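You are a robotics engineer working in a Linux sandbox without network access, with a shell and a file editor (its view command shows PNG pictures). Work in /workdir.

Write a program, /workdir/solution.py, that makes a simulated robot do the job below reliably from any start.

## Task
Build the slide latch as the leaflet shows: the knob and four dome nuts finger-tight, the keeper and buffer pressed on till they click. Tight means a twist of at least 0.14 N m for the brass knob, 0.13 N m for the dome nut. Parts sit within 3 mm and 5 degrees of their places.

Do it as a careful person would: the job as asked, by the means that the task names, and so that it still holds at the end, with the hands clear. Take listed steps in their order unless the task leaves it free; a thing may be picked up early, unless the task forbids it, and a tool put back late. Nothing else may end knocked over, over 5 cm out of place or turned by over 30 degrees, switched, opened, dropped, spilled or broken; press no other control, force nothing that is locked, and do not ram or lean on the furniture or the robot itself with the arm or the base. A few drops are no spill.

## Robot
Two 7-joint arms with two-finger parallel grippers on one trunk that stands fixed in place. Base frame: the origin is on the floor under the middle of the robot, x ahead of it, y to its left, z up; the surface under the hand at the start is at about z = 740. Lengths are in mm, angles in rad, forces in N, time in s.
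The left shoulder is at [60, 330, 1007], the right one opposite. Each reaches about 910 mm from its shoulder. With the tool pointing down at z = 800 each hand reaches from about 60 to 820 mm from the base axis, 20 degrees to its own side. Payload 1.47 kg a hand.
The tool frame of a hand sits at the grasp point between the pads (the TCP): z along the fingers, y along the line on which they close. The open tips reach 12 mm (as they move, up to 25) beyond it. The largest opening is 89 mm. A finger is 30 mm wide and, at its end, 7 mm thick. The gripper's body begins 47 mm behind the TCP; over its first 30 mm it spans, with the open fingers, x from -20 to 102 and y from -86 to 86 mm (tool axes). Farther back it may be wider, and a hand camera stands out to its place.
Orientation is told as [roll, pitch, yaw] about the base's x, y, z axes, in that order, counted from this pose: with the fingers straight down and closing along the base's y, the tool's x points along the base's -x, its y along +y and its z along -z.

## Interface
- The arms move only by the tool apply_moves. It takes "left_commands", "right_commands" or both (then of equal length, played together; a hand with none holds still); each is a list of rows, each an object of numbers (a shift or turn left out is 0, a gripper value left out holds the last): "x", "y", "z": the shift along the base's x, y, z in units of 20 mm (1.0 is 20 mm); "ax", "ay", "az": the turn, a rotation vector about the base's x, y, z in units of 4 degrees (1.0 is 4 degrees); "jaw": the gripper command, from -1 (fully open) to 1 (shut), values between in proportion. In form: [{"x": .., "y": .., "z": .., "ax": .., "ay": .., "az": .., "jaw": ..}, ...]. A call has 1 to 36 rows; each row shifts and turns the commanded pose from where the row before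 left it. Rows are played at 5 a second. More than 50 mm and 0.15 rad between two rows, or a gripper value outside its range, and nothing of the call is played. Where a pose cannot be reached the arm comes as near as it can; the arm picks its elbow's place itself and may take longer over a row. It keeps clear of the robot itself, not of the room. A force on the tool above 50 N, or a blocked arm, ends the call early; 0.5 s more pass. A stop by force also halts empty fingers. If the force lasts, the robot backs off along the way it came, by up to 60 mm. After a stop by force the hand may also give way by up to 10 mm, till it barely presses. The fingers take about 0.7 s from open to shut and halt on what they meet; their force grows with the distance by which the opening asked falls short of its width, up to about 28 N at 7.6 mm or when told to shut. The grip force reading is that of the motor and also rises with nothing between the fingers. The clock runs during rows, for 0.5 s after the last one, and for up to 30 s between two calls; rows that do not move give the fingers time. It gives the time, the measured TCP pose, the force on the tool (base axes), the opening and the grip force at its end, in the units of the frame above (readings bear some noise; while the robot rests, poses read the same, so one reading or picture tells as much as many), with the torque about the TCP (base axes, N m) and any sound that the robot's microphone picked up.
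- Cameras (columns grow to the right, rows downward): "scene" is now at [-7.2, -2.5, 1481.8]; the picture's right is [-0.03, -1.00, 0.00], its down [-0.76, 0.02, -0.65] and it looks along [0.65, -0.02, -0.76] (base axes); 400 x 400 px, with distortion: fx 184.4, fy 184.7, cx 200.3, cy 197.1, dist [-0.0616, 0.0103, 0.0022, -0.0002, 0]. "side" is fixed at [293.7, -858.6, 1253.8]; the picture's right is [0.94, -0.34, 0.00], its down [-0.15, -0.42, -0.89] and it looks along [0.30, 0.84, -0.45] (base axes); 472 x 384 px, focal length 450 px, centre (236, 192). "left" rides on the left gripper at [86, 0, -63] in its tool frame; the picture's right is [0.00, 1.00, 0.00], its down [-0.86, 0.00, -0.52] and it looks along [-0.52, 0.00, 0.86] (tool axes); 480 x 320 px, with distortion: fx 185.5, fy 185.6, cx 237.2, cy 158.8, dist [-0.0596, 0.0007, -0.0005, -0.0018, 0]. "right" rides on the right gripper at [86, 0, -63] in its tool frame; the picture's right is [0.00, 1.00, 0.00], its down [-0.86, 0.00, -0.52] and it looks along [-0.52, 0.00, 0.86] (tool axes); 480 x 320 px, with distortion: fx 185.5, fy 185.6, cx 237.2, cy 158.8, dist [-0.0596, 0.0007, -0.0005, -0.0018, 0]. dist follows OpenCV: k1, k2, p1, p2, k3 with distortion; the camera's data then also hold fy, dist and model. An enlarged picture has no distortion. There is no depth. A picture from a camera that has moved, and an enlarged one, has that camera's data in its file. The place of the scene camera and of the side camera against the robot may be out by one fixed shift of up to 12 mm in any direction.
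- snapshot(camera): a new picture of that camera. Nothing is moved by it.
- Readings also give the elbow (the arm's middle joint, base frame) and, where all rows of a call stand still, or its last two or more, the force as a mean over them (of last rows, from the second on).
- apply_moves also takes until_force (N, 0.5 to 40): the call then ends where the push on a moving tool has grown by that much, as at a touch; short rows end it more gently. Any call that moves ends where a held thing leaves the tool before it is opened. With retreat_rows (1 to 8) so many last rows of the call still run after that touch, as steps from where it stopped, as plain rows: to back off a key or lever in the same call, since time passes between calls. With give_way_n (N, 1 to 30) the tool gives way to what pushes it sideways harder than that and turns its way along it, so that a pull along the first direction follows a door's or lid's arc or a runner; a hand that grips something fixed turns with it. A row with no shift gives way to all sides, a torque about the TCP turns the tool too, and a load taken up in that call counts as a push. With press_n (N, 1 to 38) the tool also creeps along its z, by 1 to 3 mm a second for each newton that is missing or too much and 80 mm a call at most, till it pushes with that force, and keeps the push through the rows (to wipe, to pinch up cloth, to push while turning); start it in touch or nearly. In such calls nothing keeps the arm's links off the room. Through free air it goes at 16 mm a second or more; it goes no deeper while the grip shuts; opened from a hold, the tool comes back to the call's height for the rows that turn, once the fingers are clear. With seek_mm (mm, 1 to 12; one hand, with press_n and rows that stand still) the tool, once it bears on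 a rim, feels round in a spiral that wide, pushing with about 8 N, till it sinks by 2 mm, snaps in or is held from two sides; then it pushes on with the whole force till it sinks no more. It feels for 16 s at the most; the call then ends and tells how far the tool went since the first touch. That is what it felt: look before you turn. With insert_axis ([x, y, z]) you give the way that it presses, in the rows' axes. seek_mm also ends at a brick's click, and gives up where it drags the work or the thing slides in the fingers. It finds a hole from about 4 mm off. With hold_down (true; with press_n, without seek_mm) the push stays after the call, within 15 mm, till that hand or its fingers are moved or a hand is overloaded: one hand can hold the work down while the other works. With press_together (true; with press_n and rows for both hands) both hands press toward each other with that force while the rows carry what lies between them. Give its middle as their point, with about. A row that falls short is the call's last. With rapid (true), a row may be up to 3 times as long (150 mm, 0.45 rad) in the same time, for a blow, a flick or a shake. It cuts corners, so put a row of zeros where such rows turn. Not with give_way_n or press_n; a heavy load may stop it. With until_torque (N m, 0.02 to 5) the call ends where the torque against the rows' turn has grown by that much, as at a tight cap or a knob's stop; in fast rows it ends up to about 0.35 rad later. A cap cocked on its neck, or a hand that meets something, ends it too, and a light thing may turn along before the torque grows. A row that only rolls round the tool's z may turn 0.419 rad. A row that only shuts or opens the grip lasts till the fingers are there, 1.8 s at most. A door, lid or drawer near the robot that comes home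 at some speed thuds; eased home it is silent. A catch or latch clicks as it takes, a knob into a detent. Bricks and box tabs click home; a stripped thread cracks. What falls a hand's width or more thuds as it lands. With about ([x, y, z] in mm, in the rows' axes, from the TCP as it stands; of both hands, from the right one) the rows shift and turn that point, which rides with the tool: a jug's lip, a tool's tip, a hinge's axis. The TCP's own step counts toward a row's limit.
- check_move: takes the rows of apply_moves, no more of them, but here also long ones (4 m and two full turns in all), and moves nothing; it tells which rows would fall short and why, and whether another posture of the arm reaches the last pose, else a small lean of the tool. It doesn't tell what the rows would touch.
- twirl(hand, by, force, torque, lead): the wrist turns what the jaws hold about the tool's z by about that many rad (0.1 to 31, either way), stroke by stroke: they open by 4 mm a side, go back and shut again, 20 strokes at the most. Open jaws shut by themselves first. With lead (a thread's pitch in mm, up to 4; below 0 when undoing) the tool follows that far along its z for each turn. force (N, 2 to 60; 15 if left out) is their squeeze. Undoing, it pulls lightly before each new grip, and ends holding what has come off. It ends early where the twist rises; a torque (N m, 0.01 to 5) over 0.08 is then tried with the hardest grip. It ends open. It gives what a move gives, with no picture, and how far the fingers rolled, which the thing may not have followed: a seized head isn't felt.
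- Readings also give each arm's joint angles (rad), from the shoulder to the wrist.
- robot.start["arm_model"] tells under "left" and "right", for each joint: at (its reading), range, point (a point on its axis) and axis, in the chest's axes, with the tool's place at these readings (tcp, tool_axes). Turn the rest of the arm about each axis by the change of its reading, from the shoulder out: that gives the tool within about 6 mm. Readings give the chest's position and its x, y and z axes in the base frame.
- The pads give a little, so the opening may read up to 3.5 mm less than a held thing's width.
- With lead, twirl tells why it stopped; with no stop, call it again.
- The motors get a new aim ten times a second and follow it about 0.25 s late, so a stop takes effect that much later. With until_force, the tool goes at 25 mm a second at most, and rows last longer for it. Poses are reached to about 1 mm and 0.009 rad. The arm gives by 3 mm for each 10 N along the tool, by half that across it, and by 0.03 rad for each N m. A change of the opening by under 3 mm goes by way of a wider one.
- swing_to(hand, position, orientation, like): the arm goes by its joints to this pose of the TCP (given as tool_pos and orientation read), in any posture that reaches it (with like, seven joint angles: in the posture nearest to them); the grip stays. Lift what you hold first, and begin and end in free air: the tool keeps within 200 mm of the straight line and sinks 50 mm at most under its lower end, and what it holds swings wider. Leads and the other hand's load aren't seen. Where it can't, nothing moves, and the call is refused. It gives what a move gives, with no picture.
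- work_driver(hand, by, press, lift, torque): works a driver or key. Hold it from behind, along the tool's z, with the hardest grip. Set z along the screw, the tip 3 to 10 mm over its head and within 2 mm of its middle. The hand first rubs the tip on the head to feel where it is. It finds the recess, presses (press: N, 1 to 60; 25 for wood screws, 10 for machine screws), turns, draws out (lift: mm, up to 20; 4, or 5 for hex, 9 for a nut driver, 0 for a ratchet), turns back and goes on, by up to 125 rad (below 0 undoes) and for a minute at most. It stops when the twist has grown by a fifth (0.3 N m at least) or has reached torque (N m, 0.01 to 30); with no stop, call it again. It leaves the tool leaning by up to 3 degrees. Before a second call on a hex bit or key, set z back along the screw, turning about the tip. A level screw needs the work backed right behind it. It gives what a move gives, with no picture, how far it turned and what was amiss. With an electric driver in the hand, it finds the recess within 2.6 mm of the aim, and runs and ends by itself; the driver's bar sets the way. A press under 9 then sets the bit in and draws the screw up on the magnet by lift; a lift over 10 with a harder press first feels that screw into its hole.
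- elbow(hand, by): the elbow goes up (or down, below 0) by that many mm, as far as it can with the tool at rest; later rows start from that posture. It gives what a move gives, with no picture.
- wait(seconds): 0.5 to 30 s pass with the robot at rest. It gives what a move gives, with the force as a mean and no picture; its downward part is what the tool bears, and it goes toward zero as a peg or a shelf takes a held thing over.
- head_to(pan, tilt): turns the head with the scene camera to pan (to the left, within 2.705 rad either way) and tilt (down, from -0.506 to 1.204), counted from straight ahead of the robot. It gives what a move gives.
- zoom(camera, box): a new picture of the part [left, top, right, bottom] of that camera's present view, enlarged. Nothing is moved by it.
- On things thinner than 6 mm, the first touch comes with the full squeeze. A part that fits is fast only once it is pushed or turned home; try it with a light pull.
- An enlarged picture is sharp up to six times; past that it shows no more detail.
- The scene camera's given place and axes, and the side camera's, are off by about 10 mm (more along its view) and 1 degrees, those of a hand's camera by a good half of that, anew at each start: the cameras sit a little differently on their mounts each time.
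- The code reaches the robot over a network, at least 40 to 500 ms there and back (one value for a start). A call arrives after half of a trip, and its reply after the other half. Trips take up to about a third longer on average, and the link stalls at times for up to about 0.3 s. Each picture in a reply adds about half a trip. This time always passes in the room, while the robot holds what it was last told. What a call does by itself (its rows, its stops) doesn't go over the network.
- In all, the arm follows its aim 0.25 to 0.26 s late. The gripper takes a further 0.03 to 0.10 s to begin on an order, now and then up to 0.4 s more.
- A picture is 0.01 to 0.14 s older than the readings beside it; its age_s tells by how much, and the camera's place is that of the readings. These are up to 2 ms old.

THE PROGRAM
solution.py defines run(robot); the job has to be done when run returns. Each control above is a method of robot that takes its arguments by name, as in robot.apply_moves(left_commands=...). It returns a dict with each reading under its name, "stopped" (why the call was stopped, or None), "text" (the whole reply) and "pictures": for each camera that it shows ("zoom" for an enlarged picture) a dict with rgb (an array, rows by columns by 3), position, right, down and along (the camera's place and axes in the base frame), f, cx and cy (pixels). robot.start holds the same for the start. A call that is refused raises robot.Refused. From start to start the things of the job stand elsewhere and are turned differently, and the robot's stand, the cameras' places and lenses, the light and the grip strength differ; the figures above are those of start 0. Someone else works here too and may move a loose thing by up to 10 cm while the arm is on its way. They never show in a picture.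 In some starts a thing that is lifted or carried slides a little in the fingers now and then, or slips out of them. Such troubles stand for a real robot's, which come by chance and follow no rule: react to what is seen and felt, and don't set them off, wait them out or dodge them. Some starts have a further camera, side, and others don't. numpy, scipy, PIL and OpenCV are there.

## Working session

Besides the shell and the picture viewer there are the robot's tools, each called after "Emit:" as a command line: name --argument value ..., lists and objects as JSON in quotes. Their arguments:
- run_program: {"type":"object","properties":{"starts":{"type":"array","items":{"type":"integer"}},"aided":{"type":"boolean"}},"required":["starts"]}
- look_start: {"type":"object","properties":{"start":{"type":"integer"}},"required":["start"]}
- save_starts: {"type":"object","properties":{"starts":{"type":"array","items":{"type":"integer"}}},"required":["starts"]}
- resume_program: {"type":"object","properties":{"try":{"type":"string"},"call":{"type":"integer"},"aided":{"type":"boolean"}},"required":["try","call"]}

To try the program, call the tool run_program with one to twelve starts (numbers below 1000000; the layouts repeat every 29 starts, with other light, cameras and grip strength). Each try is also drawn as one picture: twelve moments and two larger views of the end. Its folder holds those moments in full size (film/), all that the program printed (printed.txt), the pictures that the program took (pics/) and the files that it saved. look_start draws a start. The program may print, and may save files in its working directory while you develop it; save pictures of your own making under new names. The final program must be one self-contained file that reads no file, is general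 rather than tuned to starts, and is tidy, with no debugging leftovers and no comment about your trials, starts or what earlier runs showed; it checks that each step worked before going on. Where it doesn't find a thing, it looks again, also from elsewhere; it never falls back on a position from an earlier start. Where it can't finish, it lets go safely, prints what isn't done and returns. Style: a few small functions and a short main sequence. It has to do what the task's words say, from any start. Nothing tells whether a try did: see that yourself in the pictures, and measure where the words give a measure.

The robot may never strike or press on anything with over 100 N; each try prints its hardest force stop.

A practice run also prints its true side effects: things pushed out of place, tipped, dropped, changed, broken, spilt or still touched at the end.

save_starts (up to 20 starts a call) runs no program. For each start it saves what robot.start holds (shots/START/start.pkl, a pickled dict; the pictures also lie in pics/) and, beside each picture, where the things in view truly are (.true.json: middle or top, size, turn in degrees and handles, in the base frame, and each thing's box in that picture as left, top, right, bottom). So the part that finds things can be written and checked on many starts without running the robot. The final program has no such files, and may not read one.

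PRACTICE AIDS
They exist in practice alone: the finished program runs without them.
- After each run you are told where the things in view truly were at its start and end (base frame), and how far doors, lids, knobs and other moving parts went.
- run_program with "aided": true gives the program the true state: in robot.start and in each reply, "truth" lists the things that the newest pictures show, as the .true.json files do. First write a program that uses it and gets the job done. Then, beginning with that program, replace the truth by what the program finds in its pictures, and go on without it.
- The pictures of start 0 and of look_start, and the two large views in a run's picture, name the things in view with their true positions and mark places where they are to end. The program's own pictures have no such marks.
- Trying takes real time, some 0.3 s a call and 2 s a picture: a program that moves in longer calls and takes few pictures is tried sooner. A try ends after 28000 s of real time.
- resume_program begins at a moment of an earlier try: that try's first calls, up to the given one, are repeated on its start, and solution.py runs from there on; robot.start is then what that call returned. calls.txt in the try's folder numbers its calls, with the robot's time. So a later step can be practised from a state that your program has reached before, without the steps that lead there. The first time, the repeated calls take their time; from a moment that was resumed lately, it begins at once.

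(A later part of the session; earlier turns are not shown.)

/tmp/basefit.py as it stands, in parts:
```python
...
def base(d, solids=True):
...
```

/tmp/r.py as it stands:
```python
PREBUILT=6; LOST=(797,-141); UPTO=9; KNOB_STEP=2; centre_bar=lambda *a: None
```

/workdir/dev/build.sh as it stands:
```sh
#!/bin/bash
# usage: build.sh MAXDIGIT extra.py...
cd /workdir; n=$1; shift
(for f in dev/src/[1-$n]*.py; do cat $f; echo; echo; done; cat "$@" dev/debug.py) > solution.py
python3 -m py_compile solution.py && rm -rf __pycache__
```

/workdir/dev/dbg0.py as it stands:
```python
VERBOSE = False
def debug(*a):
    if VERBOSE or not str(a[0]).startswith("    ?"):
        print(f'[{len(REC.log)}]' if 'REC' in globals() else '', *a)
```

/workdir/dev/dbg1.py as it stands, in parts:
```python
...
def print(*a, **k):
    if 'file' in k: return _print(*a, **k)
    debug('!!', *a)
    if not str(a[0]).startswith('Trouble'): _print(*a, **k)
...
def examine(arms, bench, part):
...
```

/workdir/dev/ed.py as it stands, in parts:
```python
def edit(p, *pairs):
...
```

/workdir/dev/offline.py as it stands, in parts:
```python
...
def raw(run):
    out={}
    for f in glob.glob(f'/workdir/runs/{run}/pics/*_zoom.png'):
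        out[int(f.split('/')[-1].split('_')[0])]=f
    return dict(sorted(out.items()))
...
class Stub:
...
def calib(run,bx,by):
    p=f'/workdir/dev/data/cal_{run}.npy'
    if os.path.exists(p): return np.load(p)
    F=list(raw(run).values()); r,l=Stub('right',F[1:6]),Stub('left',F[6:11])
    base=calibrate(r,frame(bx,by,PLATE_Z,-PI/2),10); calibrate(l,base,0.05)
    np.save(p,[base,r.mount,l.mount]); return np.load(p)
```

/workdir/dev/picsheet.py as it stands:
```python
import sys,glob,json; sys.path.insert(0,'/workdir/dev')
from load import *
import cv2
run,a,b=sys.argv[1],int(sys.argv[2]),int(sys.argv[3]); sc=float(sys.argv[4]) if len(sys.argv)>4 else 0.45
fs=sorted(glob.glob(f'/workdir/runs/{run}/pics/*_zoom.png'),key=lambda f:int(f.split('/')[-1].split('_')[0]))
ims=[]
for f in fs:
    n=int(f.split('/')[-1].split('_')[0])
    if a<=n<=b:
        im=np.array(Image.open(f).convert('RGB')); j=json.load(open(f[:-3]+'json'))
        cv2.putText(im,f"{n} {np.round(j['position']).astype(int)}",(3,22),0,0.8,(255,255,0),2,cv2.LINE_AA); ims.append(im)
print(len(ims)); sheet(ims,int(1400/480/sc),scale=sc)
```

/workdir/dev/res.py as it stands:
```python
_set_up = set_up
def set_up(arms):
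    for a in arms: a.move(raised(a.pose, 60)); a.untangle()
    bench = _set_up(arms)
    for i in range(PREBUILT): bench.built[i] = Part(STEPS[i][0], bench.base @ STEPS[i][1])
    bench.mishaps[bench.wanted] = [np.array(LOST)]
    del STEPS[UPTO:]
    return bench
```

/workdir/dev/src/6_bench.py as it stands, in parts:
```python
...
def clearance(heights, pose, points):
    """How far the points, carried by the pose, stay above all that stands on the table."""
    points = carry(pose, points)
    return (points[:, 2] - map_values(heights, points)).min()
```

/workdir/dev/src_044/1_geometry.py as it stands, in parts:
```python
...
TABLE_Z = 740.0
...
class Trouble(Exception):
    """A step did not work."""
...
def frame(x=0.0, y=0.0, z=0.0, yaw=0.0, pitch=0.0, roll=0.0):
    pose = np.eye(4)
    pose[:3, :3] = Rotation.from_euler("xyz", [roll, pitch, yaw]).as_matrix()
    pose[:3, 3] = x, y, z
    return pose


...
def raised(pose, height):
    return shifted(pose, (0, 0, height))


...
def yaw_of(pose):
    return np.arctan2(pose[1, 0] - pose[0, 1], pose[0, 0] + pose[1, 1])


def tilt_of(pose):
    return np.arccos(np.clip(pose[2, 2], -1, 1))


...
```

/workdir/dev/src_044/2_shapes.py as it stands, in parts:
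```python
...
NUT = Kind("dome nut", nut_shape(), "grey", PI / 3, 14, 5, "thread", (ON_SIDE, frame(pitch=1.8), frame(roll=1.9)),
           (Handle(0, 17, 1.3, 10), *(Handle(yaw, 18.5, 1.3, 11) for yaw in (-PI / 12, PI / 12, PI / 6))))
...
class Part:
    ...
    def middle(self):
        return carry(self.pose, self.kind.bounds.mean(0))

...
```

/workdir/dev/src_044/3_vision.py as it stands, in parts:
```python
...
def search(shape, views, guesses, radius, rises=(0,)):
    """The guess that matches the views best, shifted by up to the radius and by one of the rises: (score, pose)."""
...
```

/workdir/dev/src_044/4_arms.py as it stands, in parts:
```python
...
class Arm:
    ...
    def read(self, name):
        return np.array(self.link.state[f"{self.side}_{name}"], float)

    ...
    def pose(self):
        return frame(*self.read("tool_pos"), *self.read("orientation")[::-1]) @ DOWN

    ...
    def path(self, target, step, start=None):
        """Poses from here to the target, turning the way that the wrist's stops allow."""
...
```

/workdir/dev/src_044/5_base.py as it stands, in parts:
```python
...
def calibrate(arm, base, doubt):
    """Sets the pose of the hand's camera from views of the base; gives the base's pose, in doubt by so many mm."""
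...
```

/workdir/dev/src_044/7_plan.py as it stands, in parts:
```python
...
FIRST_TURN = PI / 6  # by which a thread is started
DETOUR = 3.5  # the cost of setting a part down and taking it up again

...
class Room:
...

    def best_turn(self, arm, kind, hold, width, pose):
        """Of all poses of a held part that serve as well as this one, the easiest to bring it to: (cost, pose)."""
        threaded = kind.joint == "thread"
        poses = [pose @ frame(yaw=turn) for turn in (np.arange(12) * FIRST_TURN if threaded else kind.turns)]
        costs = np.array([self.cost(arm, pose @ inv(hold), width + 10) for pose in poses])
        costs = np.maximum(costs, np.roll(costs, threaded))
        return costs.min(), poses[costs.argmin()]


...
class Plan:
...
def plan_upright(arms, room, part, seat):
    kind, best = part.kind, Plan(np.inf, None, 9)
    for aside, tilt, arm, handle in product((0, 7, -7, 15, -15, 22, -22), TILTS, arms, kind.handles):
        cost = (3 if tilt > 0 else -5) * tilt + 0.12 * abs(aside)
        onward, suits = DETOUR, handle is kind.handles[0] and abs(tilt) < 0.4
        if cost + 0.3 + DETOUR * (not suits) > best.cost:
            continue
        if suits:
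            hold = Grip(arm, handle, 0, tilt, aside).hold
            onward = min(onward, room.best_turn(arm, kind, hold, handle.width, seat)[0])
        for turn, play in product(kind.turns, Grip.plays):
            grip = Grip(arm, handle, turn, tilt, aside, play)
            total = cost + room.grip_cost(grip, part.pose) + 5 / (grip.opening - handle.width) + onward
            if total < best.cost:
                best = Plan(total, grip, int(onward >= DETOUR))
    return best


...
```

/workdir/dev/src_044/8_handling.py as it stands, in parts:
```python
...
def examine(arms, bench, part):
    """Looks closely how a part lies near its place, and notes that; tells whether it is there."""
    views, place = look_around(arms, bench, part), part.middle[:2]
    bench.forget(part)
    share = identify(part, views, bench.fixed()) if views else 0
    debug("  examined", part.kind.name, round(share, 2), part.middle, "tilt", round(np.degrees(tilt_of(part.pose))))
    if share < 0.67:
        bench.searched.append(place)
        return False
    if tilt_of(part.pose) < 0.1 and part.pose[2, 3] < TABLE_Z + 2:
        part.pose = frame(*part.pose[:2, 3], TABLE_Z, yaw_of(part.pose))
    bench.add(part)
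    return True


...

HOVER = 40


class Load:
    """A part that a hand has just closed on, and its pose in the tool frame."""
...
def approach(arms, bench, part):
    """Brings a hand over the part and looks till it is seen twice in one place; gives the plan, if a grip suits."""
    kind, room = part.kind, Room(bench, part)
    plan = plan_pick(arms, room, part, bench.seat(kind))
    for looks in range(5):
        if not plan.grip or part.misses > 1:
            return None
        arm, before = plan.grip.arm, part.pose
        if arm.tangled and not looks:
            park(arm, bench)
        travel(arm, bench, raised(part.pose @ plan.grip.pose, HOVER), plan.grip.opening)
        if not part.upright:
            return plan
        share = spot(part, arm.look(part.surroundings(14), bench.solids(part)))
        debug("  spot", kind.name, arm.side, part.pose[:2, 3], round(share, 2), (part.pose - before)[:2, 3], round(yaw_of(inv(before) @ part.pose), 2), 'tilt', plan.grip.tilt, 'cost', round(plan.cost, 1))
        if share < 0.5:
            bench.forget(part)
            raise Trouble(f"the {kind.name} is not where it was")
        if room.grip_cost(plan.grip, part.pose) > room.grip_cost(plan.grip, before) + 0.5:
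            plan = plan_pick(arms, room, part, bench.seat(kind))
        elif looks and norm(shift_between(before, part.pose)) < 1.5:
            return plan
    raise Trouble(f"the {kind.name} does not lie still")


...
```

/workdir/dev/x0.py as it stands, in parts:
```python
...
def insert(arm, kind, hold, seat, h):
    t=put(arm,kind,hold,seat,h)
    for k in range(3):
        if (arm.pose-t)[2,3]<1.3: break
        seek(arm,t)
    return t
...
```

View /tmp/m.png

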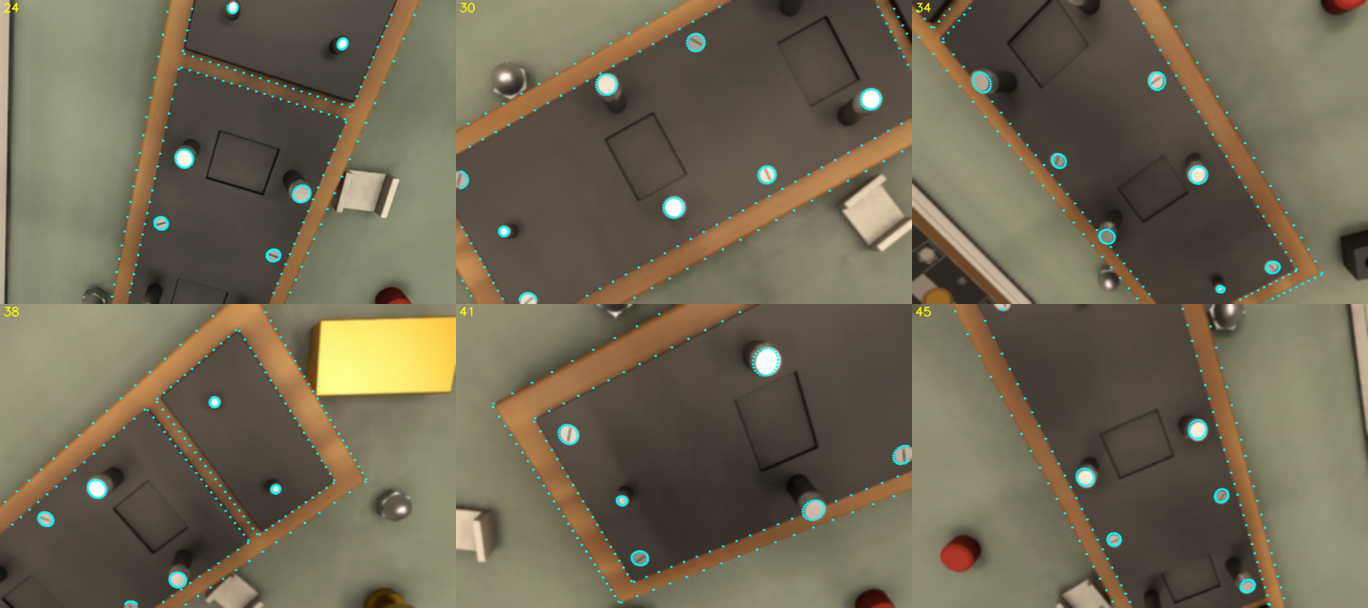

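```bash
cd /workdir; grep -h "calibrated left" runs/0[234]*/debug.txt | awk '{print $5}' | sort | uniq -c; cat > /tmp/t.py <<'EOF'
exec(open('/workdir/dev/offline.py').read())
for run,bx,by in (('044_start17',675,-30),('044_start15',625,-80),('044_start16',725,70),('044_start18',575,70),('044_start19',675,20),('044_start20',675,20)):
    print(run); F=list(raw(run).values()); base,R,L=calib(run,bx,by)
    l=Stub('left',F[6:11]); b=calibrate(l,base,10); print(base[:3,3],b[:3,3])
EOF
time python3 /tmp/t.py
```

```text
      1 0.77
      1 0.87
      2 0.93
      4 0.94
      2 0.95
     19 0.96
     13 0.97
      8 0.98
044_start17
calibrated left 5 0.96 [ 3.14  6.52  0.17 -1.06  0.34  9.8   0.83  0.12 -0.11  1.35]
[674.97 -29.38 774.7 ] [675.09 -30.22 774.59]
044_start15
calibrated right 5 0.98 [ 0.14  1.79 -7.93 -5.21 -4.29  1.41 -0.94 -0.37 -0.93 -0.18]
calibrated left 5 0.78 [-1.92  0.06  0.76  5.11 13.51  1.47 -0.    0.09  0.   -0.  ]
calibrated left 5 0.96 [-1.64  0.81 -0.14 10.45 13.18  1.13  0.59  0.65  0.97 -0.11]
[624.63 -79.06 774.07] [625.28 -79.65 775.04]
044_start16
calibrated right 4 0.9 [ -4.53   0.73  -9.28  -9.11   7.86   1.32  -0.99   0.52  -0.66 -10.8 ]
calibrated left 5 0.47 [-5.03  4.21  4.82 -4.86 11.05 17.03 -0.01 -0.02 -0.    0.  ]Traceback (most recent call last):
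  File "/tmp/t.py", line 3, in <module>
    print(run); F=list(raw(run).values()); base,R,L=calib(run,bx,by)
                                                    ~~~~~^^^^^^^^^^^
  File "<string>", line 25, in calib
  File "<string>", line 798, in calibrate
Trouble: the left camera could not be set against the base

real	0m3.895s
user	0m4.666s
sys	0m0.088s
```

```bash
cd /workdir; cat > dev/e9.py <<'EOF'
def assemble(arms, bench):
    nuts = [p for p in bench.loose if p.kind is NUT]
    nuts.sort(key=lambda p: norm(p.middle[:2] - (746, 57)))
    for i, p in enumerate([nuts[0]] + nuts[:3]):
        examine(arms, bench, Part(NUT, p.pose.copy()))
    raise Trouble('experiment over')
EOF
dev/build.sh 9 dev/dbg1.py dev/e9.py
```

```text
(no output)
```

Emit:
run_program --starts '[17]' --aided true

```text
start 17: the program ran to its end; ended at 221 s after 101 calls; force stops 0; side effects: none; picture: runs/045_start17/film.png
truly, at the start (base frame, mm): nylon liner middle [685.0, 185.0, 748.0], turned 149.0 degrees; bolt guide middle [562.0, 143.0, 751.0], turned 73.0 degrees; nylon liner middle [597.0, -75.0, 748.0], turned 100.0 degrees; bolt guide middle [514.0, 250.0, 751.0], turned -179.0 degrees; slide bar middle [436.0, -37.0, 748.0], turned 86.0 degrees; brass knob middle [526.0, -152.0, 760.0], turned 85.0 degrees; dome nut middle [588.0, -190.0, 749.0], turned -178.0 degrees; dome nut middle [735.0, -328.0, 749.0], turned 137.0 degrees; dome nut middle [446.0, -199.0, 749.0], turned 121.0 degrees; brass keeper middle [665.0, -219.0, 751.0], turned -35.0 degrees; rubber buffer middle [542.0, -8.0, 749.0], turned -59.0 degrees; cracked wheel middle [595.0, 380.0, 751.0], turned -90.0 degrees; axle nut middle [670.0, 491.0, 826.0], turned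 -90.0 degrees; combination spanner middle [510.0, 545.0, 757.0], turned -90.0 degrees; cheek plate middle [670.0, 523.0, 818.0], turned -90.0 degrees; spanner rest middle [510.0, 545.0, 747.0], turned -90.0 degrees
truly, at the end (base frame, mm): nylon liner middle [685.0, 185.0, 748.0], turned 149.0 degrees; bolt guide middle [562.0, 143.0, 751.0], turned 73.0 degrees; nylon liner middle [597.0, -75.0, 748.0], turned 100.0 degrees; bolt guide middle [514.0, 250.0, 751.0], turned -179.0 degrees; slide bar middle [436.0, -37.0, 748.0], turned 86.0 degrees; brass knob middle [526.0, -152.0, 760.0], turned 85.0 degrees; dome nut middle [588.0, -190.0, 749.0], turned -178.0 degrees; dome nut middle [735.0, -328.0, 749.0], turned 137.0 degrees; dome nut middle [746.0, 57.0, 749.0], turned 126.0 degrees; dome nut middle [446.0, -199.0, 749.0], turned 121.0 degrees; brass keeper middle [665.0, -219.0, 751.0], turned -35.0 degrees; rubber buffer middle [542.0, -8.0, 749.0], turned -59.0 degrees; combination spanner middle [510.0, 545.0, 757.0], turned -90.0 degrees; spanner rest middle [510.0, 545.0, 747.0], turned -90.0 degrees; cracked wheel middle [595.0, 380.0, 751.0], turned -90.0 degrees; axle nut middle [670.0, 491.0, 826.0], turned -90.0 degrees
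Stopped, since experiment over. Not fitted: liner, liner, slide bar, guide, guide, dome nut, dome nut, dome nut, dome nut, knob, buffer, keeper.
RESULT ['liner', 'liner', 'slide bar', 'guide', 'guide', 'dome nut', 'dome nut', 'dome nut', 'dome nut', 'knob', 'buffer', 'keeper'] worst 99 t 220.8
calls 101 pictures 30 real s 146
```

```bash
cd /workdir; cut -c1-330 runs/045_start17/debug.txt
```

```text
[19] calibrated right 5 0.98 [  2.31  -4.24  -1.07   7.23  -9.8   -0.49   3.57 -10.32  -0.17  -8.64]
[36] calibrated left 5 0.96 [ 2.43  6.87 -0.11  2.21  3.25 13.25  0.    0.01 -0.   -0.02]
[36] base [675.01 -29.95 774.83] 0.08750827026982044
[55] survey [('dome nut', 448, -198), ('knob', 527, -152), ('buffer', 542, -8), ('dome nut', 586, -192), ('liner', 597, -75), ('keeper', 666, -219), ('dome nut', 735, -328), ('liner', 685, 185), ('dome nut', 744, 57), ('slide bar', 436, -37), ('guide', 562, 143), ('guide', 514, 250)]
[65]     ? rest 0.9 0.66 [745.59  56.93 749.46] 9
[65]     ? rest 0.78 0.58 [747.14  55.78 749.46] 82
[65]     ? rest 0.76 0.48 [746.26  57.24 746.32] 92
[65]     ? rest 0.76 0.09 [748.01  56.39 744.02] 6
[65]     ? rest 0.74 0.56 [744.32  56.83 749.04] 97
[65]     ? rest 0.73 0.08 [747.84  55.54 742.68] 11
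[65]   examined dome nut 0.66 [745.59  56.93 749.46] tilt 9
[65]     truth [746.0, 57.0, 749.0] tilt 0 yaw 126.0 guess [744.  57. 749.] 18s
[74]     ? rest 0.92 0.67 [745.61  56.89 749.55] 9
[74]     ? rest 0.77 0.22 [747.42  56.59 744.94] 2
[74]     ? rest 0.77 0.22 [747.43  56.63 744.99] 2
[74]     ? rest 0.76 0.42 [746.09  57.35 746.29] 95
[74]     ? rest 0.75 0.41 [746.02  57.43 746.45] 98
[74]     ? rest 0.74 0.47 [745.49  58.09 746.38] 103
[74]   examined dome nut 0.67 [745.61  56.89 749.55] tilt 9
[74]     truth [746.0, 57.0, 749.0] tilt 0 yaw 126.0 guess [744.  57. 749.] 21s
[85]     ? rest 1.21 0.87 [ 587.61 -190.48  748.29] 2
[85]     ? rest 1.21 0.86 [ 587.62 -190.48  748.3 ] 2
[85]     ? rest 1.11 0.7 [ 588.   -190.87  747.46] 5
[85]     ? rest 1.11 0.7 [ 588.   -190.85  747.48] 5
[85]     ? rest 0.95 0.44 [ 587.31 -190.79  747.38] 20
[85]     ? rest 0.95 0.38 [ 587.83 -190.6   747.  ] 24
[85]   examined dome nut 0.87 [ 587.61 -190.48  748.29] tilt 2
[85]     truth [588.0, -190.0, 749.0] tilt 0 yaw -178.0 guess [ 586. -192.  749.] 21s
[94]     ? rest 1.24 0.87 [ 734.66 -327.84  748.79] 1
[94]     ? rest 1.24 0.87 [ 734.66 -327.84  748.8 ] 1
[94]     ? rest 1.23 0.86 [ 734.67 -327.84  748.79] 1
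[94]     ? rest 1.23 0.86 [ 734.67 -327.84  748.79] 1
[94]     ? rest 1.23 0.86 [ 734.66 -327.83  748.9 ] 1
[94]     ? rest 0.88 0.23 [ 734.81 -328.89  738.37] 172
[94]   examined dome nut 0.87 [ 734.66 -327.84  748.79] tilt 1
[94]     truth [735.0, -328.0, 749.0] tilt 0 yaw 137.0 guess [ 735. -328.  749.] 19s
[96] !! Stopped, since experiment over. Not fitted: liner, liner, slide bar, guide, guide, dome nut, dome nut, dome nut, dome nut, knob, buffer, keeper.
[101] !! RESULT ['liner', 'liner', 'slide bar', 'guide', 'guide', 'dome nut', 'dome nut', 'dome nut', 'dome nut', 'knob', 'buffer', 'keeper'] worst 99 t 220.8
[101] !! calls 101 pictures 30 real s 146
```

```bash
cd /workdir; cat > /tmp/e.py <<'EOF'
import sys; sys.path.insert(0,'/workdir/dev')
from ed import edit
edit('8_handling.py',
 ('''    if share < 0.67:
        bench.searched.append(place)
        return False
    if tilt_of(part.pose) < 0.1 and part.pose[2, 3] < TABLE_Z + 2:
        part.pose = frame(*part.pose[:2, 3], TABLE_Z, yaw_of(part.pose))
''','''    standing = tilt_of(part.pose) < 0.25 and abs(part.pose[2, 3] - TABLE_Z) < 2
    if share < (0.55 if standing else 0.67):
        bench.searched.append(place)
        return False
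    if standing:
        part.pose = frame(*part.middle[:2], TABLE_Z, yaw_of(part.pose))
'''))
EOF
python3 /tmp/e.py
grep -h -A1 "examined" runs/0[234]*/debug.txt | grep -v "^--" | paste - - | sed 's/  */ /g' | awk '{print}' | python3 -c "
import sys,re,numpy as np
for l in sys.stdin:
    m=re.search(r'examined (\D+) (\S+) \[(.*?)\] tilt (\d+).*truth \[(.*?)\] tilt (\d+)',l)
    if not m: continue
    k,s,p,t,T,tt=m.groups(); p=np.array(p.split(),float); T=np.array(eval('['+T+']')); s=float(s)
    h={'liner':748,'slide bar':748,'guide':751,'dome nut':749.4,'knob':760,'buffer':749,'keeper':751}[k]
    if int(t)<15 and abs(p[2]-h)<3 and (s<0.8 or int(t)>4 or p[2]<h-1.7): print(k,s,p,t,'| truth',T,tt)
"; python3 dev/picsheet.py 044_start19 60 135 0.45
```

```text
slide bar 0.4 [551.32 -14.84 745.92] 6 | truth [547. -15. 748.] 141
keeper 0.79 [ 755.44 -342.63  750.49] 2 | truth [ 755. -343.  751.] 0
knob 0.13 [602.95 -10.98 760.41] 1 | truth [521. -20. 760.] 0
slide bar 0.37 [879.42 174.36 749.06] 6 | truth [555.  31. 748.] 0
slide bar 0.27 [543.73 414.66 747.4 ] 4 | truth [555.  31. 748.] 0
slide bar 0.26 [543.93 414.72 747.07] 2 | truth [555.  31. 748.] 0
slide bar 0.29 [544.06 413.9  747.67] 1 | truth [555.  31. 748.] 0
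slide bar 0.27 [543.66 414.98 747.57] 1 | truth [555.  31. 748.] 0
knob 0.54 [643.24 276.88 759.13] 2 | truth [ 572. -157.  754.] 86
knob 0.19 [929.5   92.56 759.02] 1 | truth [ 572. -157.  754.] 86
slide bar 0.45 [831.84 450.05 749.79] 2 | truth [555.  84. 748.] 0
slide bar 0.62 [563.44  71.97 748.09] 2 | truth [555.  84. 748.] 0
guide 0.28 [610.13 401.52 751.48] 3 | truth [626.  64. 773.] 38
guide 0.3 [ 887.66 -145.18  752.46] 4 | truth [675.  15. 786.] 0
guide 0.31 [ 888.38 -145.22  752.49] 4 | truth [675.  15. 786.] 0
guide 0.23 [601.84  39.01 751.26] 4 | truth [626.  64. 773.] 38
guide 0.27 [568.8  366.12 750.71] 3 | truth [626.  64. 773.] 38
guide 0.31 [619.47 367.59 753.9 ] 4 | truth [626.  64. 773.] 38
keeper 0.77 [520.12 -13.49 750.57] 2 | truth [520. -13. 751.] 0
dome nut 0.68 [ 771.42 -135.99  749.01] 4 | truth [ 771. -137.  749.] 0
dome nut 0.83 [517.46 -47.24 749.27] 10 | truth [517. -47. 749.] 0
keeper 0.13 [ 901.21 -303.62  749.51] 5 | truth [ 110. -170.   57.] 0
keeper 0.32 [595.74 321.46 752.42] 6 | truth [ 110. -170.   57.] 0
keeper 0.32 [595.82 321.28 752.57] 4 | truth [ 110. -170.   57.] 0
keeper 0.21 [ 901.04 -303.62  750.19] 5 | truth [ 110. -170.   57.] 0
keeper 0.31 [595.77 321.06 751.17] 3 | truth [ 110. -170.   57.] 0
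keeper 0.15 [ 900.7  -304.38  749.57] 4 | truth [ 110. -170.   57.] 0
keeper 0.35 [596.16 320.88 751.45] 2 | truth [ 110. -170.   57.] 0
keeper 0.27 [ 900.46 -303.83  750.56] 4 | truth [ 110. -170.   57.] 0
keeper 0.34 [596.11 321.01 751.59] 3 | truth [ 110. -170.   57.] 0
keeper 0.19 [ 901.   -303.84  749.35] 4 | truth [ 110. -170.   57.] 0
keeper 0.35 [595.9  321.43 751.68] 2 | truth [ 110. -170.   57.] 0
keeper 0.32 [595.34 321.52 752.27] 6 | truth [ 110. -170.   57.] 0
keeper 0.01 [ 901.03 -303.36  748.53] 5 | truth [ 110. -170.   57.] 0
keeper 0.3 [587.28 333.17 752.59] 6 | truth [ 110. -170.   57.] 0
keeper 0.19 [ 901.04 -303.49  749.39] 4 | truth [ 110. -170.   57.] 0
keeper 0.33 [596.54 321.21 750.87] 2 | truth [ 110. -170.   57.] 0
keeper 0.35 [596.02 321.18 751.41] 3 | truth [ 110. -170.   57.] 0
keeper 0.19 [ 900.87 -303.6   749.69] 5 | truth [ 110. -170.   57.] 0
dome nut 0.85 [ 522.2  -294.59  748.67] 5 | truth [ 522. -294.  749.] 0
dome nut 0.71 [766.56 -37.96 748.87] 5 | truth [767. -38. 749.] 0
dome nut 0.77 [767.71 -38.15 748.3 ] 3 | truth [767. -38. 749.] 0
dome nut 0.78 [767.35 -37.46 749.19] 5 | truth [767. -38. 749.] 0
dome nut 0.87 [ 442.95 -271.16  749.21] 5 | truth [ 443. -271.  749.] 0
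dome nut 0.76 [696.33 -43.19 749.35] 6 | truth [696. -43. 749.] 0
dome nut 0.77 [ 731.22 -325.44  749.51] 1 | truth [ 731. -325.  749.] 0
dome nut 0.69 [ 657.89 -178.23  747.43] 2 | truth [ 658. -177.  749.] 0
dome nut 0.72 [ 657.47 -177.29  749.12] 9 | truth [ 658. -177.  749.] 0
dome nut 0.74 [ 657.83 -177.35  748.67] 6 | truth [ 658. -177.  749.] 0
dome nut 0.81 [ 657.66 -177.41  749.38] 7 | truth [ 658. -177.  749.] 0
dome nut 0.59 [ 654.55 -179.79  747.78] 11 | truth [ 655. -180.  749.] 0
dome nut 0.66 [745.59  56.93 749.46] 9 | truth [746.  57. 749.] 0
dome nut 0.67 [745.61  56.89 749.55] 9 | truth [746.  57. 749.] 0
15
```

View /tmp/m.png

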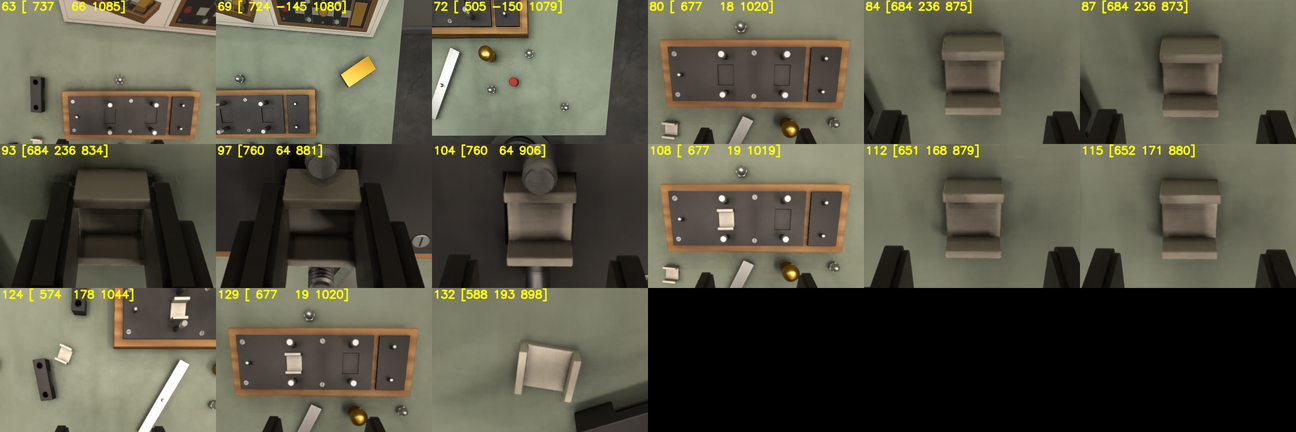

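```bash
cd /workdir; cat > /tmp/e.py <<'EOF'
import sys; sys.path.insert(0,'/workdir/dev')
from ed import edit
edit('8_handling.py',
 ('''    if share < (0.55 if standing else 0.67):
''','''    if share < (0.55 if standing and part.kind is NUT else 0.67):  # a nut's flanks mirror the table
'''))
EOF
python3 /tmp/e.py; python3 dev/picsheet.py 044_start18 230 560 0.36
```

```text
46
```

View /tmp/m.png

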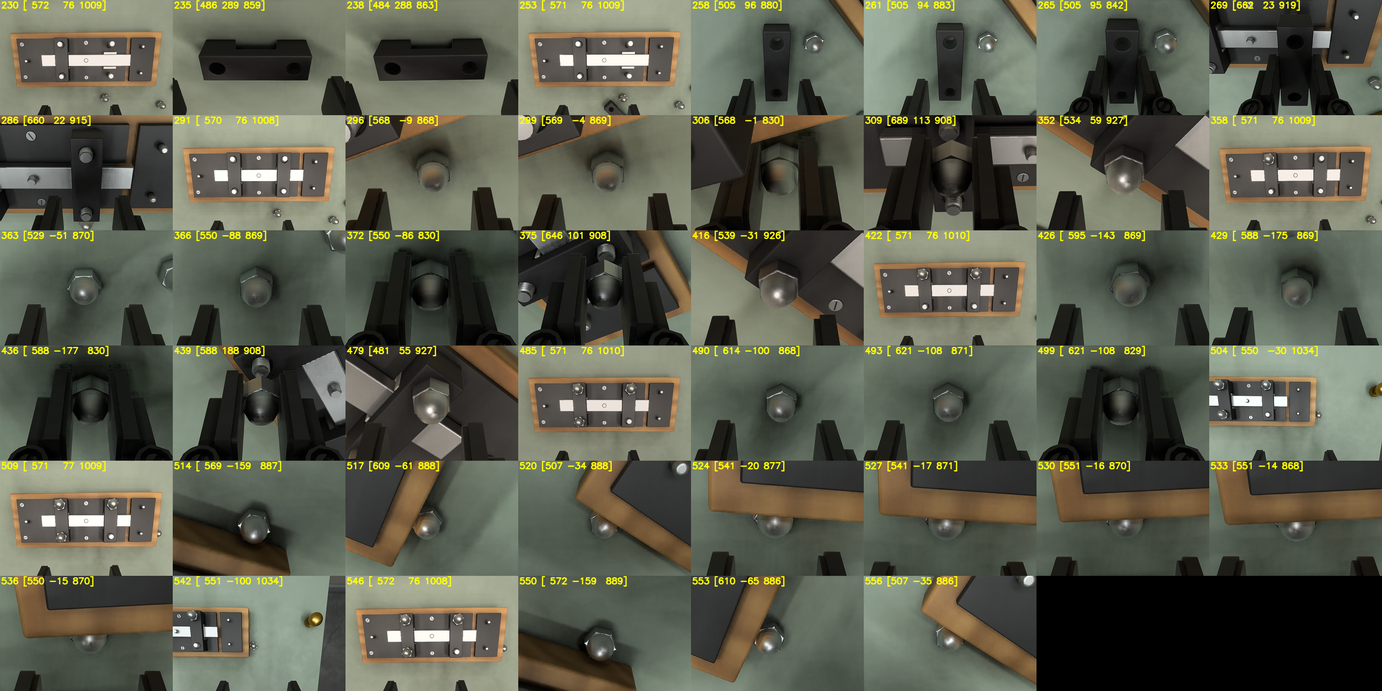

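```bash
cd /workdir; python3 dev/picsheet.py 044_start18 557 660 0.45
```

```text
12
```

View /tmp/m.png

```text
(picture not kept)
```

```bash
cd /workdir; cat > /tmp/e.py <<'EOF'
import sys; sys.path.insert(0,'/workdir/dev')
from ed import edit
edit('7_plan.py',
 ('''DETOUR = 3.5 ''','''HOVER = 40  # how far above a grip the hand stops to look
DETOUR = 3.5 '''),
 ('''    def best_turn(self''','''    def in_sight(self, grip, part):
        """Whether the hand's camera can see the part's middle from above the grip."""
        eye = (raised(part.pose @ grip.pose, HOVER) @ grip.arm.mount)[:3, 3]
        return clearance(self.tight, frame(), np.linspace(part.middle, eye, 50)[5:]) > 0

    def best_turn(self'''),
 ('''            if total < best.cost:
                best = Plan(total, grip, int(''','''            if total < best.cost and room.in_sight(grip, part):
                best = Plan(total, grip, int('''))
edit('8_handling.py',('''HOVER = 40


''',''),('''        if not part.upright:
            return plan''','''        if not part.upright or isinstance(plan.grip, Pinch):
            return plan'''))
EOF
python3 /tmp/e.py; sed -n '/taking and leaving/,+5p' dev/src/8_handling.py
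python3 - <<'EOF'
import glob
fs=sorted(int(f.split('/')[-1].split('_')[0]) for f in glob.glob('/workdir/runs/044_start18/pics/*_zoom.png'))
z=[l.split()[0] for l in open('/workdir/runs/044_start18/calls.txt') if l.strip().endswith('zoom')]
print(len(fs),len(z),[(a,b) for a,b in zip(fs,z) if 495<a<515])
EOF
cat dev/t_plan.py | head -40
```

```text
# ---------------------------------------------------------------- taking and leaving parts

class Load:
    """A part that a hand has just closed on, and its pose in the tool frame."""

    def __init__(self, part, grip):
120 120 [(499, '447'), (504, '452'), (509, '457'), (514, '461')]
import sys,time,json,glob; sys.path.insert(0,'/workdir/dev')
from load import *
exec(source(9)); exec(open('/workdir/dev/dbg0.py').read())
class Fake: start={}
arms=Link(Fake()).arms
for run in ('006_start0','006_start3','006_start7','006_start9'):
    V,truth,b=views(run,View)
    base=frame(b[0],b[1],PLATE_Z,-PI/2); B=Bench(base)
    for side in ('right','left'):
        vs=V['cal',side]; sp=np.r_[6,6,6,.015,.015,.015]
        placed=lambda x,view: view.camera@inv(view.camera@nudge(x))@base
        marks=[(v,v.contour(BASE,sight_base(v,base)[0])) for v in vs]
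        x=least_squares(lambda x:np.concatenate([x/sp]+[(v.pixels(p[::20],placed(x,v))-q[::20]).ravel() for v,(p,q,_) in marks]),0*sp,x_scale=sp,loss='soft_l1').x
        x,sh=fit(BASE,vs,placed,sp,(1,.7,.5,.5),x)
        for v in V['survey',side]:
            v.camera=v.camera@nudge(x); v.screens+=B.solids(); B.scan(v)
    if run=='006_start7': B.loose.append(Part(BAR,frame(814,-107,740,np.radians(13)))); B.clutter[:]=0; B.card[:]=0
    print(run,b)
    for kind,seat in STEPS:
        seat=base@seat; t=time.time()
        ps=[plan_pick(arms,Room(B,p),p,seat) for p in B.loose if p.kind is kind]
        if not ps: print('  none',kind.name); continue
        p=min(ps,key=lambda p:p.cost); g=p.grip; B.loose.remove(p.part)
        s=f"  {kind.name} {p.part.pose[:2,3].round()} {g.arm.side} tilt {g.tilt} open {g.opening} cost {p.cost:.1f} direct {p.direct} {time.time()-t:.1f}s"
        if not p.direct:
            t=time.time(); s+=f" spot {plan_spot(arms,B,Load(g.arm,p.part,inv(g.pose),g.handle.width,1),seat)[:2,3]} {time.time()-t:.1f}s"
        part=Part(kind,seat); B.built.append(part)
        if kind.joint=='thread':
            t=time.time(); g,a=plan_strokes(arms,Room(B,part),part); s+=f" strokes {g.arm.side} {g.tilt} {np.degrees(a):.0f} {time.time()-t:.1f}s"
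        print(s)
```

```bash
cd /workdir; echo 'PREBUILT=8; LOST=(550,-60); UPTO=9; KNOB_STEP=2; centre_bar=lambda *a: None' > /tmp/r.py; dev/build.sh 9 dev/dbg1.py /tmp/r.py dev/res.py; (timeout 100 python3 dev/t_hug.py 5 8 "liner,guide,knob,buffer,keeper" table | cut -c1-120 | head -16)
```

```text
liner 90 base 725 at -69,129: [Pinch w29 hand 0.00 c20.2] 5s
liner 180 base 675 at -35,171: [WaistGrip w24 hand 0.04 c13.7] 6s
liner 0 base 625 at -77,-115: [Grip w24 hand 0.06 c1.8] 0s
liner 90 base 575 at -74,76: [Pinch w16 hand 0.00 c19.0] 3s
liner 0 base 525 at 78,-42: [Grip w24 hand 0.00 c1.0] 0s
liner 0 base 575 at -60,-175: [Grip w24 hand 0.00 c1.1] 0s
liner 180 base 625 at -13,-173: [WaistGrip w31 hand 0.14 c14.4] 6s
liner 0 base 575 at 3,-173: [Grip w4 hand 0.00 c3.8] 0s
guide 0 base 525 at -58,164: [Grip w24 hand 0.00 c3.5] 0s
guide 0 base 525 at 97,140: [Grip w24 hand 0.00 c0.4] 0s
guide 0 base 625 at -102,68: [Grip w24 hand 0.00 c0.4] 0s
guide 180 base 575 at 101,61: [WaistGrip w24 hand 0.04 c18.8] 4s
guide 90 base 625 at 98,-40: [Pinch w24 hand 0.30 c20.2] 2s
guide 0 base 725 at 77,-187: [Grip w24 hand 0.24 c1.5] 0s
guide 90 base 725 at -92,-172: [Pinch w22 hand 0.00 c19.4] 2s
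guide 180 base 525 at -84,94: [WaistGrip w80 hand 1.14 c14.0] 4s
```

Emit:
resume_program --try "044_start18" --call 452 --aided true

```text
start 18: the program ran to its end; ended at 1164 s after 175 calls; force stops 0; side effects: none; picture: runs/046_start18/film.png
truly, at the start (base frame, mm): nylon liner middle [675.0, 199.0, 748.0], turned 100.0 degrees; bolt guide middle [424.0, 253.0, 751.0], turned 122.0 degrees; nylon liner middle [546.0, 311.0, 748.0], turned 125.0 degrees; bolt guide middle [441.0, 362.0, 751.0], turned -59.0 degrees; slide bar middle [414.0, 102.0, 748.0], turned 180.0 degrees; brass knob middle [553.0, -206.0, 760.0], turned 171.0 degrees; dome nut middle [548.0, -153.0, 749.0], turned -57.0 degrees; dome nut middle [486.0, 25.0, 749.0], turned -108.0 degrees; dome nut middle [509.0, -143.0, 749.0], turned -172.0 degrees; dome nut middle [468.0, -111.0, 749.0], turned 107.0 degrees; brass keeper middle [347.0, -158.0, 751.0], turned -55.0 degrees; rubber buffer middle [341.0, 289.0, 749.0], turned -13.0 degrees; cracked wheel middle [495.0, 480.0, 751.0], turned -90.0 degrees; axle nut middle [570.0, 591.0, 826.0], turned -90.0 degrees; cheek plate middle [570.0, 623.0, 818.0], turned -90.0 degrees; axle nut middle [570.0, 655.0, 826.0], turned -90.0 degrees
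truly, at the end (base frame, mm): nylon liner middle [575.0, 25.0, 780.0], turned -90.0 degrees; bolt guide middle [576.0, 115.0, 786.0], turned 91.0 degrees; nylon liner middle [575.0, 115.0, 780.0], turned 90.0 degrees; bolt guide middle [575.0, 25.0, 786.0], turned -90.0 degrees; slide bar middle [575.0, 70.0, 785.0], turned 90.0 degrees; brass knob middle [605.0, -230.0, 760.0], turned 170.0 degrees; dome nut middle [547.0, 25.0, 806.0], turned -78.0 degrees; dome nut middle [603.0, 115.0, 806.0], turned 14.0 degrees; dome nut middle [547.0, 115.0, 806.0], turned 14.0 degrees; dome nut middle [603.0, 25.0, 806.0], turned -106.0 degrees; brass keeper middle [347.0, -158.0, 751.0], turned -55.0 degrees; rubber buffer middle [341.0, 289.0, 749.0], turned -13.0 degrees; cracked wheel middle [495.0, 480.0, 751.0], turned -90.0 degrees; combination spanner middle [410.0, 645.0, 757.0], turned -90.0 degrees; spanner rest middle [410.0, 645.0, 747.0], turned -90.0 degrees; axle nut middle [570.0, 591.0, 826.0], turned -90.0 degrees
RESULT ok worst 1.2 t 1163.5
calls 175 pictures 34 real s 234
```

```bash
cd /workdir; grep -v "? rest\|stroke \|creep" runs/046_start18/debug.txt | cut -c1-200 | head -40; python3 dev/final.py; cp solution.py dev/final_047.py; cp -r dev/src dev/src_047
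```

```text
[24] calibrated right 5 0.83 [-1.91  5.67 -4.08  6.27 12.94 -4.88 -6.06  2.09 -0.02 10.32]
[41] calibrated left 5 0.8 [ 6.63 -2.97 -6.78 -8.07 -1.62  6.5   0.06  0.01  0.   -0.02]
[41] base [574.98  70.13 774.98] 3.492962045638981
[63] survey [('keeper', 348, -159), ('dome nut', 545, -92), ('knob', 606, -231), ('buffer', 339, 288)]
[63] STEP 8 dome nut round 1 t 914.2
[68]   changes []
[78]   examined dome nut 0.87 [546.4  -89.9  749.28] tilt 6
[78]     truth [546.0, -90.0, 749.0] tilt 0 yaw -24.0 guess [545. -92. 749.] 18s
[82]   spot dome nut left [546.42 -90.57] 0.91 [ 0.02 -0.67] 0.05 tilt 0 cost 5.8
[86]   spot dome nut right [546.07 -89.81] 0.94 [-0.35  0.76] -0.0 tilt 0.12 cost 6.3
[90]   spot dome nut left [545.85 -90.15] 0.9 [-0.22 -0.35] 0.01 tilt 0 cost 6.4
[96]   closed 19.6 18.5 0 0.0 Grip
[96]   aside [444.98  35.07] drop -0.3 tilt 0 0 hand 0.0
[100] STEP 8 dome nut round 2 t 1007.2
[103]   changes []
[112]   examined dome nut 0.9 [446.    34.57 748.79] tilt 1
[112]     truth [446.0, 35.0, 749.0] tilt 0 yaw 150.0 guess [445.  35. 749.] 16s
[115]   spot dome nut left [445.86  34.45] 0.92 [-0.14 -0.12] -0.0 tilt 0 cost 0.3
[118]   spot dome nut left [446.02  34.24] 0.91 [ 0.17 -0.21] 0.0 tilt 0 cost 0.3
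[122]   closed 16.7 17 0 0.01 Grip
[124]   taken 16.7 27.5 0.89 [-0.73  0.38 -0.6 ]
[127]   in hand 0.87 0.89 [ 0.11 -0.04  0.23] [-0.07 19.02  0.03]
[129]   lower 4 [ 0.06 -0.5   6.8 ] [ 0.3 -0.2 -0.3] []
[130]   turned [-0.17 -0.43  6.7 ] [-2.3  0.3  2.6]
[135]   pull True [0. 0. 0.] [-0.9  0.2  0.2] []
[137]   strokes left 0 180
[165]   tight after 4.65 turns
[168]   seen 0.82 [-0.3  -0.04 -0.2 ] [ 3.45 -0.55  4.1 ]
[175] !! RESULT ok worst 1.2 t 1163.5
[175] !! calls 175 pictures 34 real s 234
big fit 24
big calibrate 23
big advance 25
unused def run
unused var lays hold
1982 lines
```

```bash
cd /workdir; cmp solution.py dev/final_047.py && echo clean-final; grep -c "debug\|truth" solution.py; ls runs | grep -E "start(145|176)$"
```

```text
clean-final
0
```

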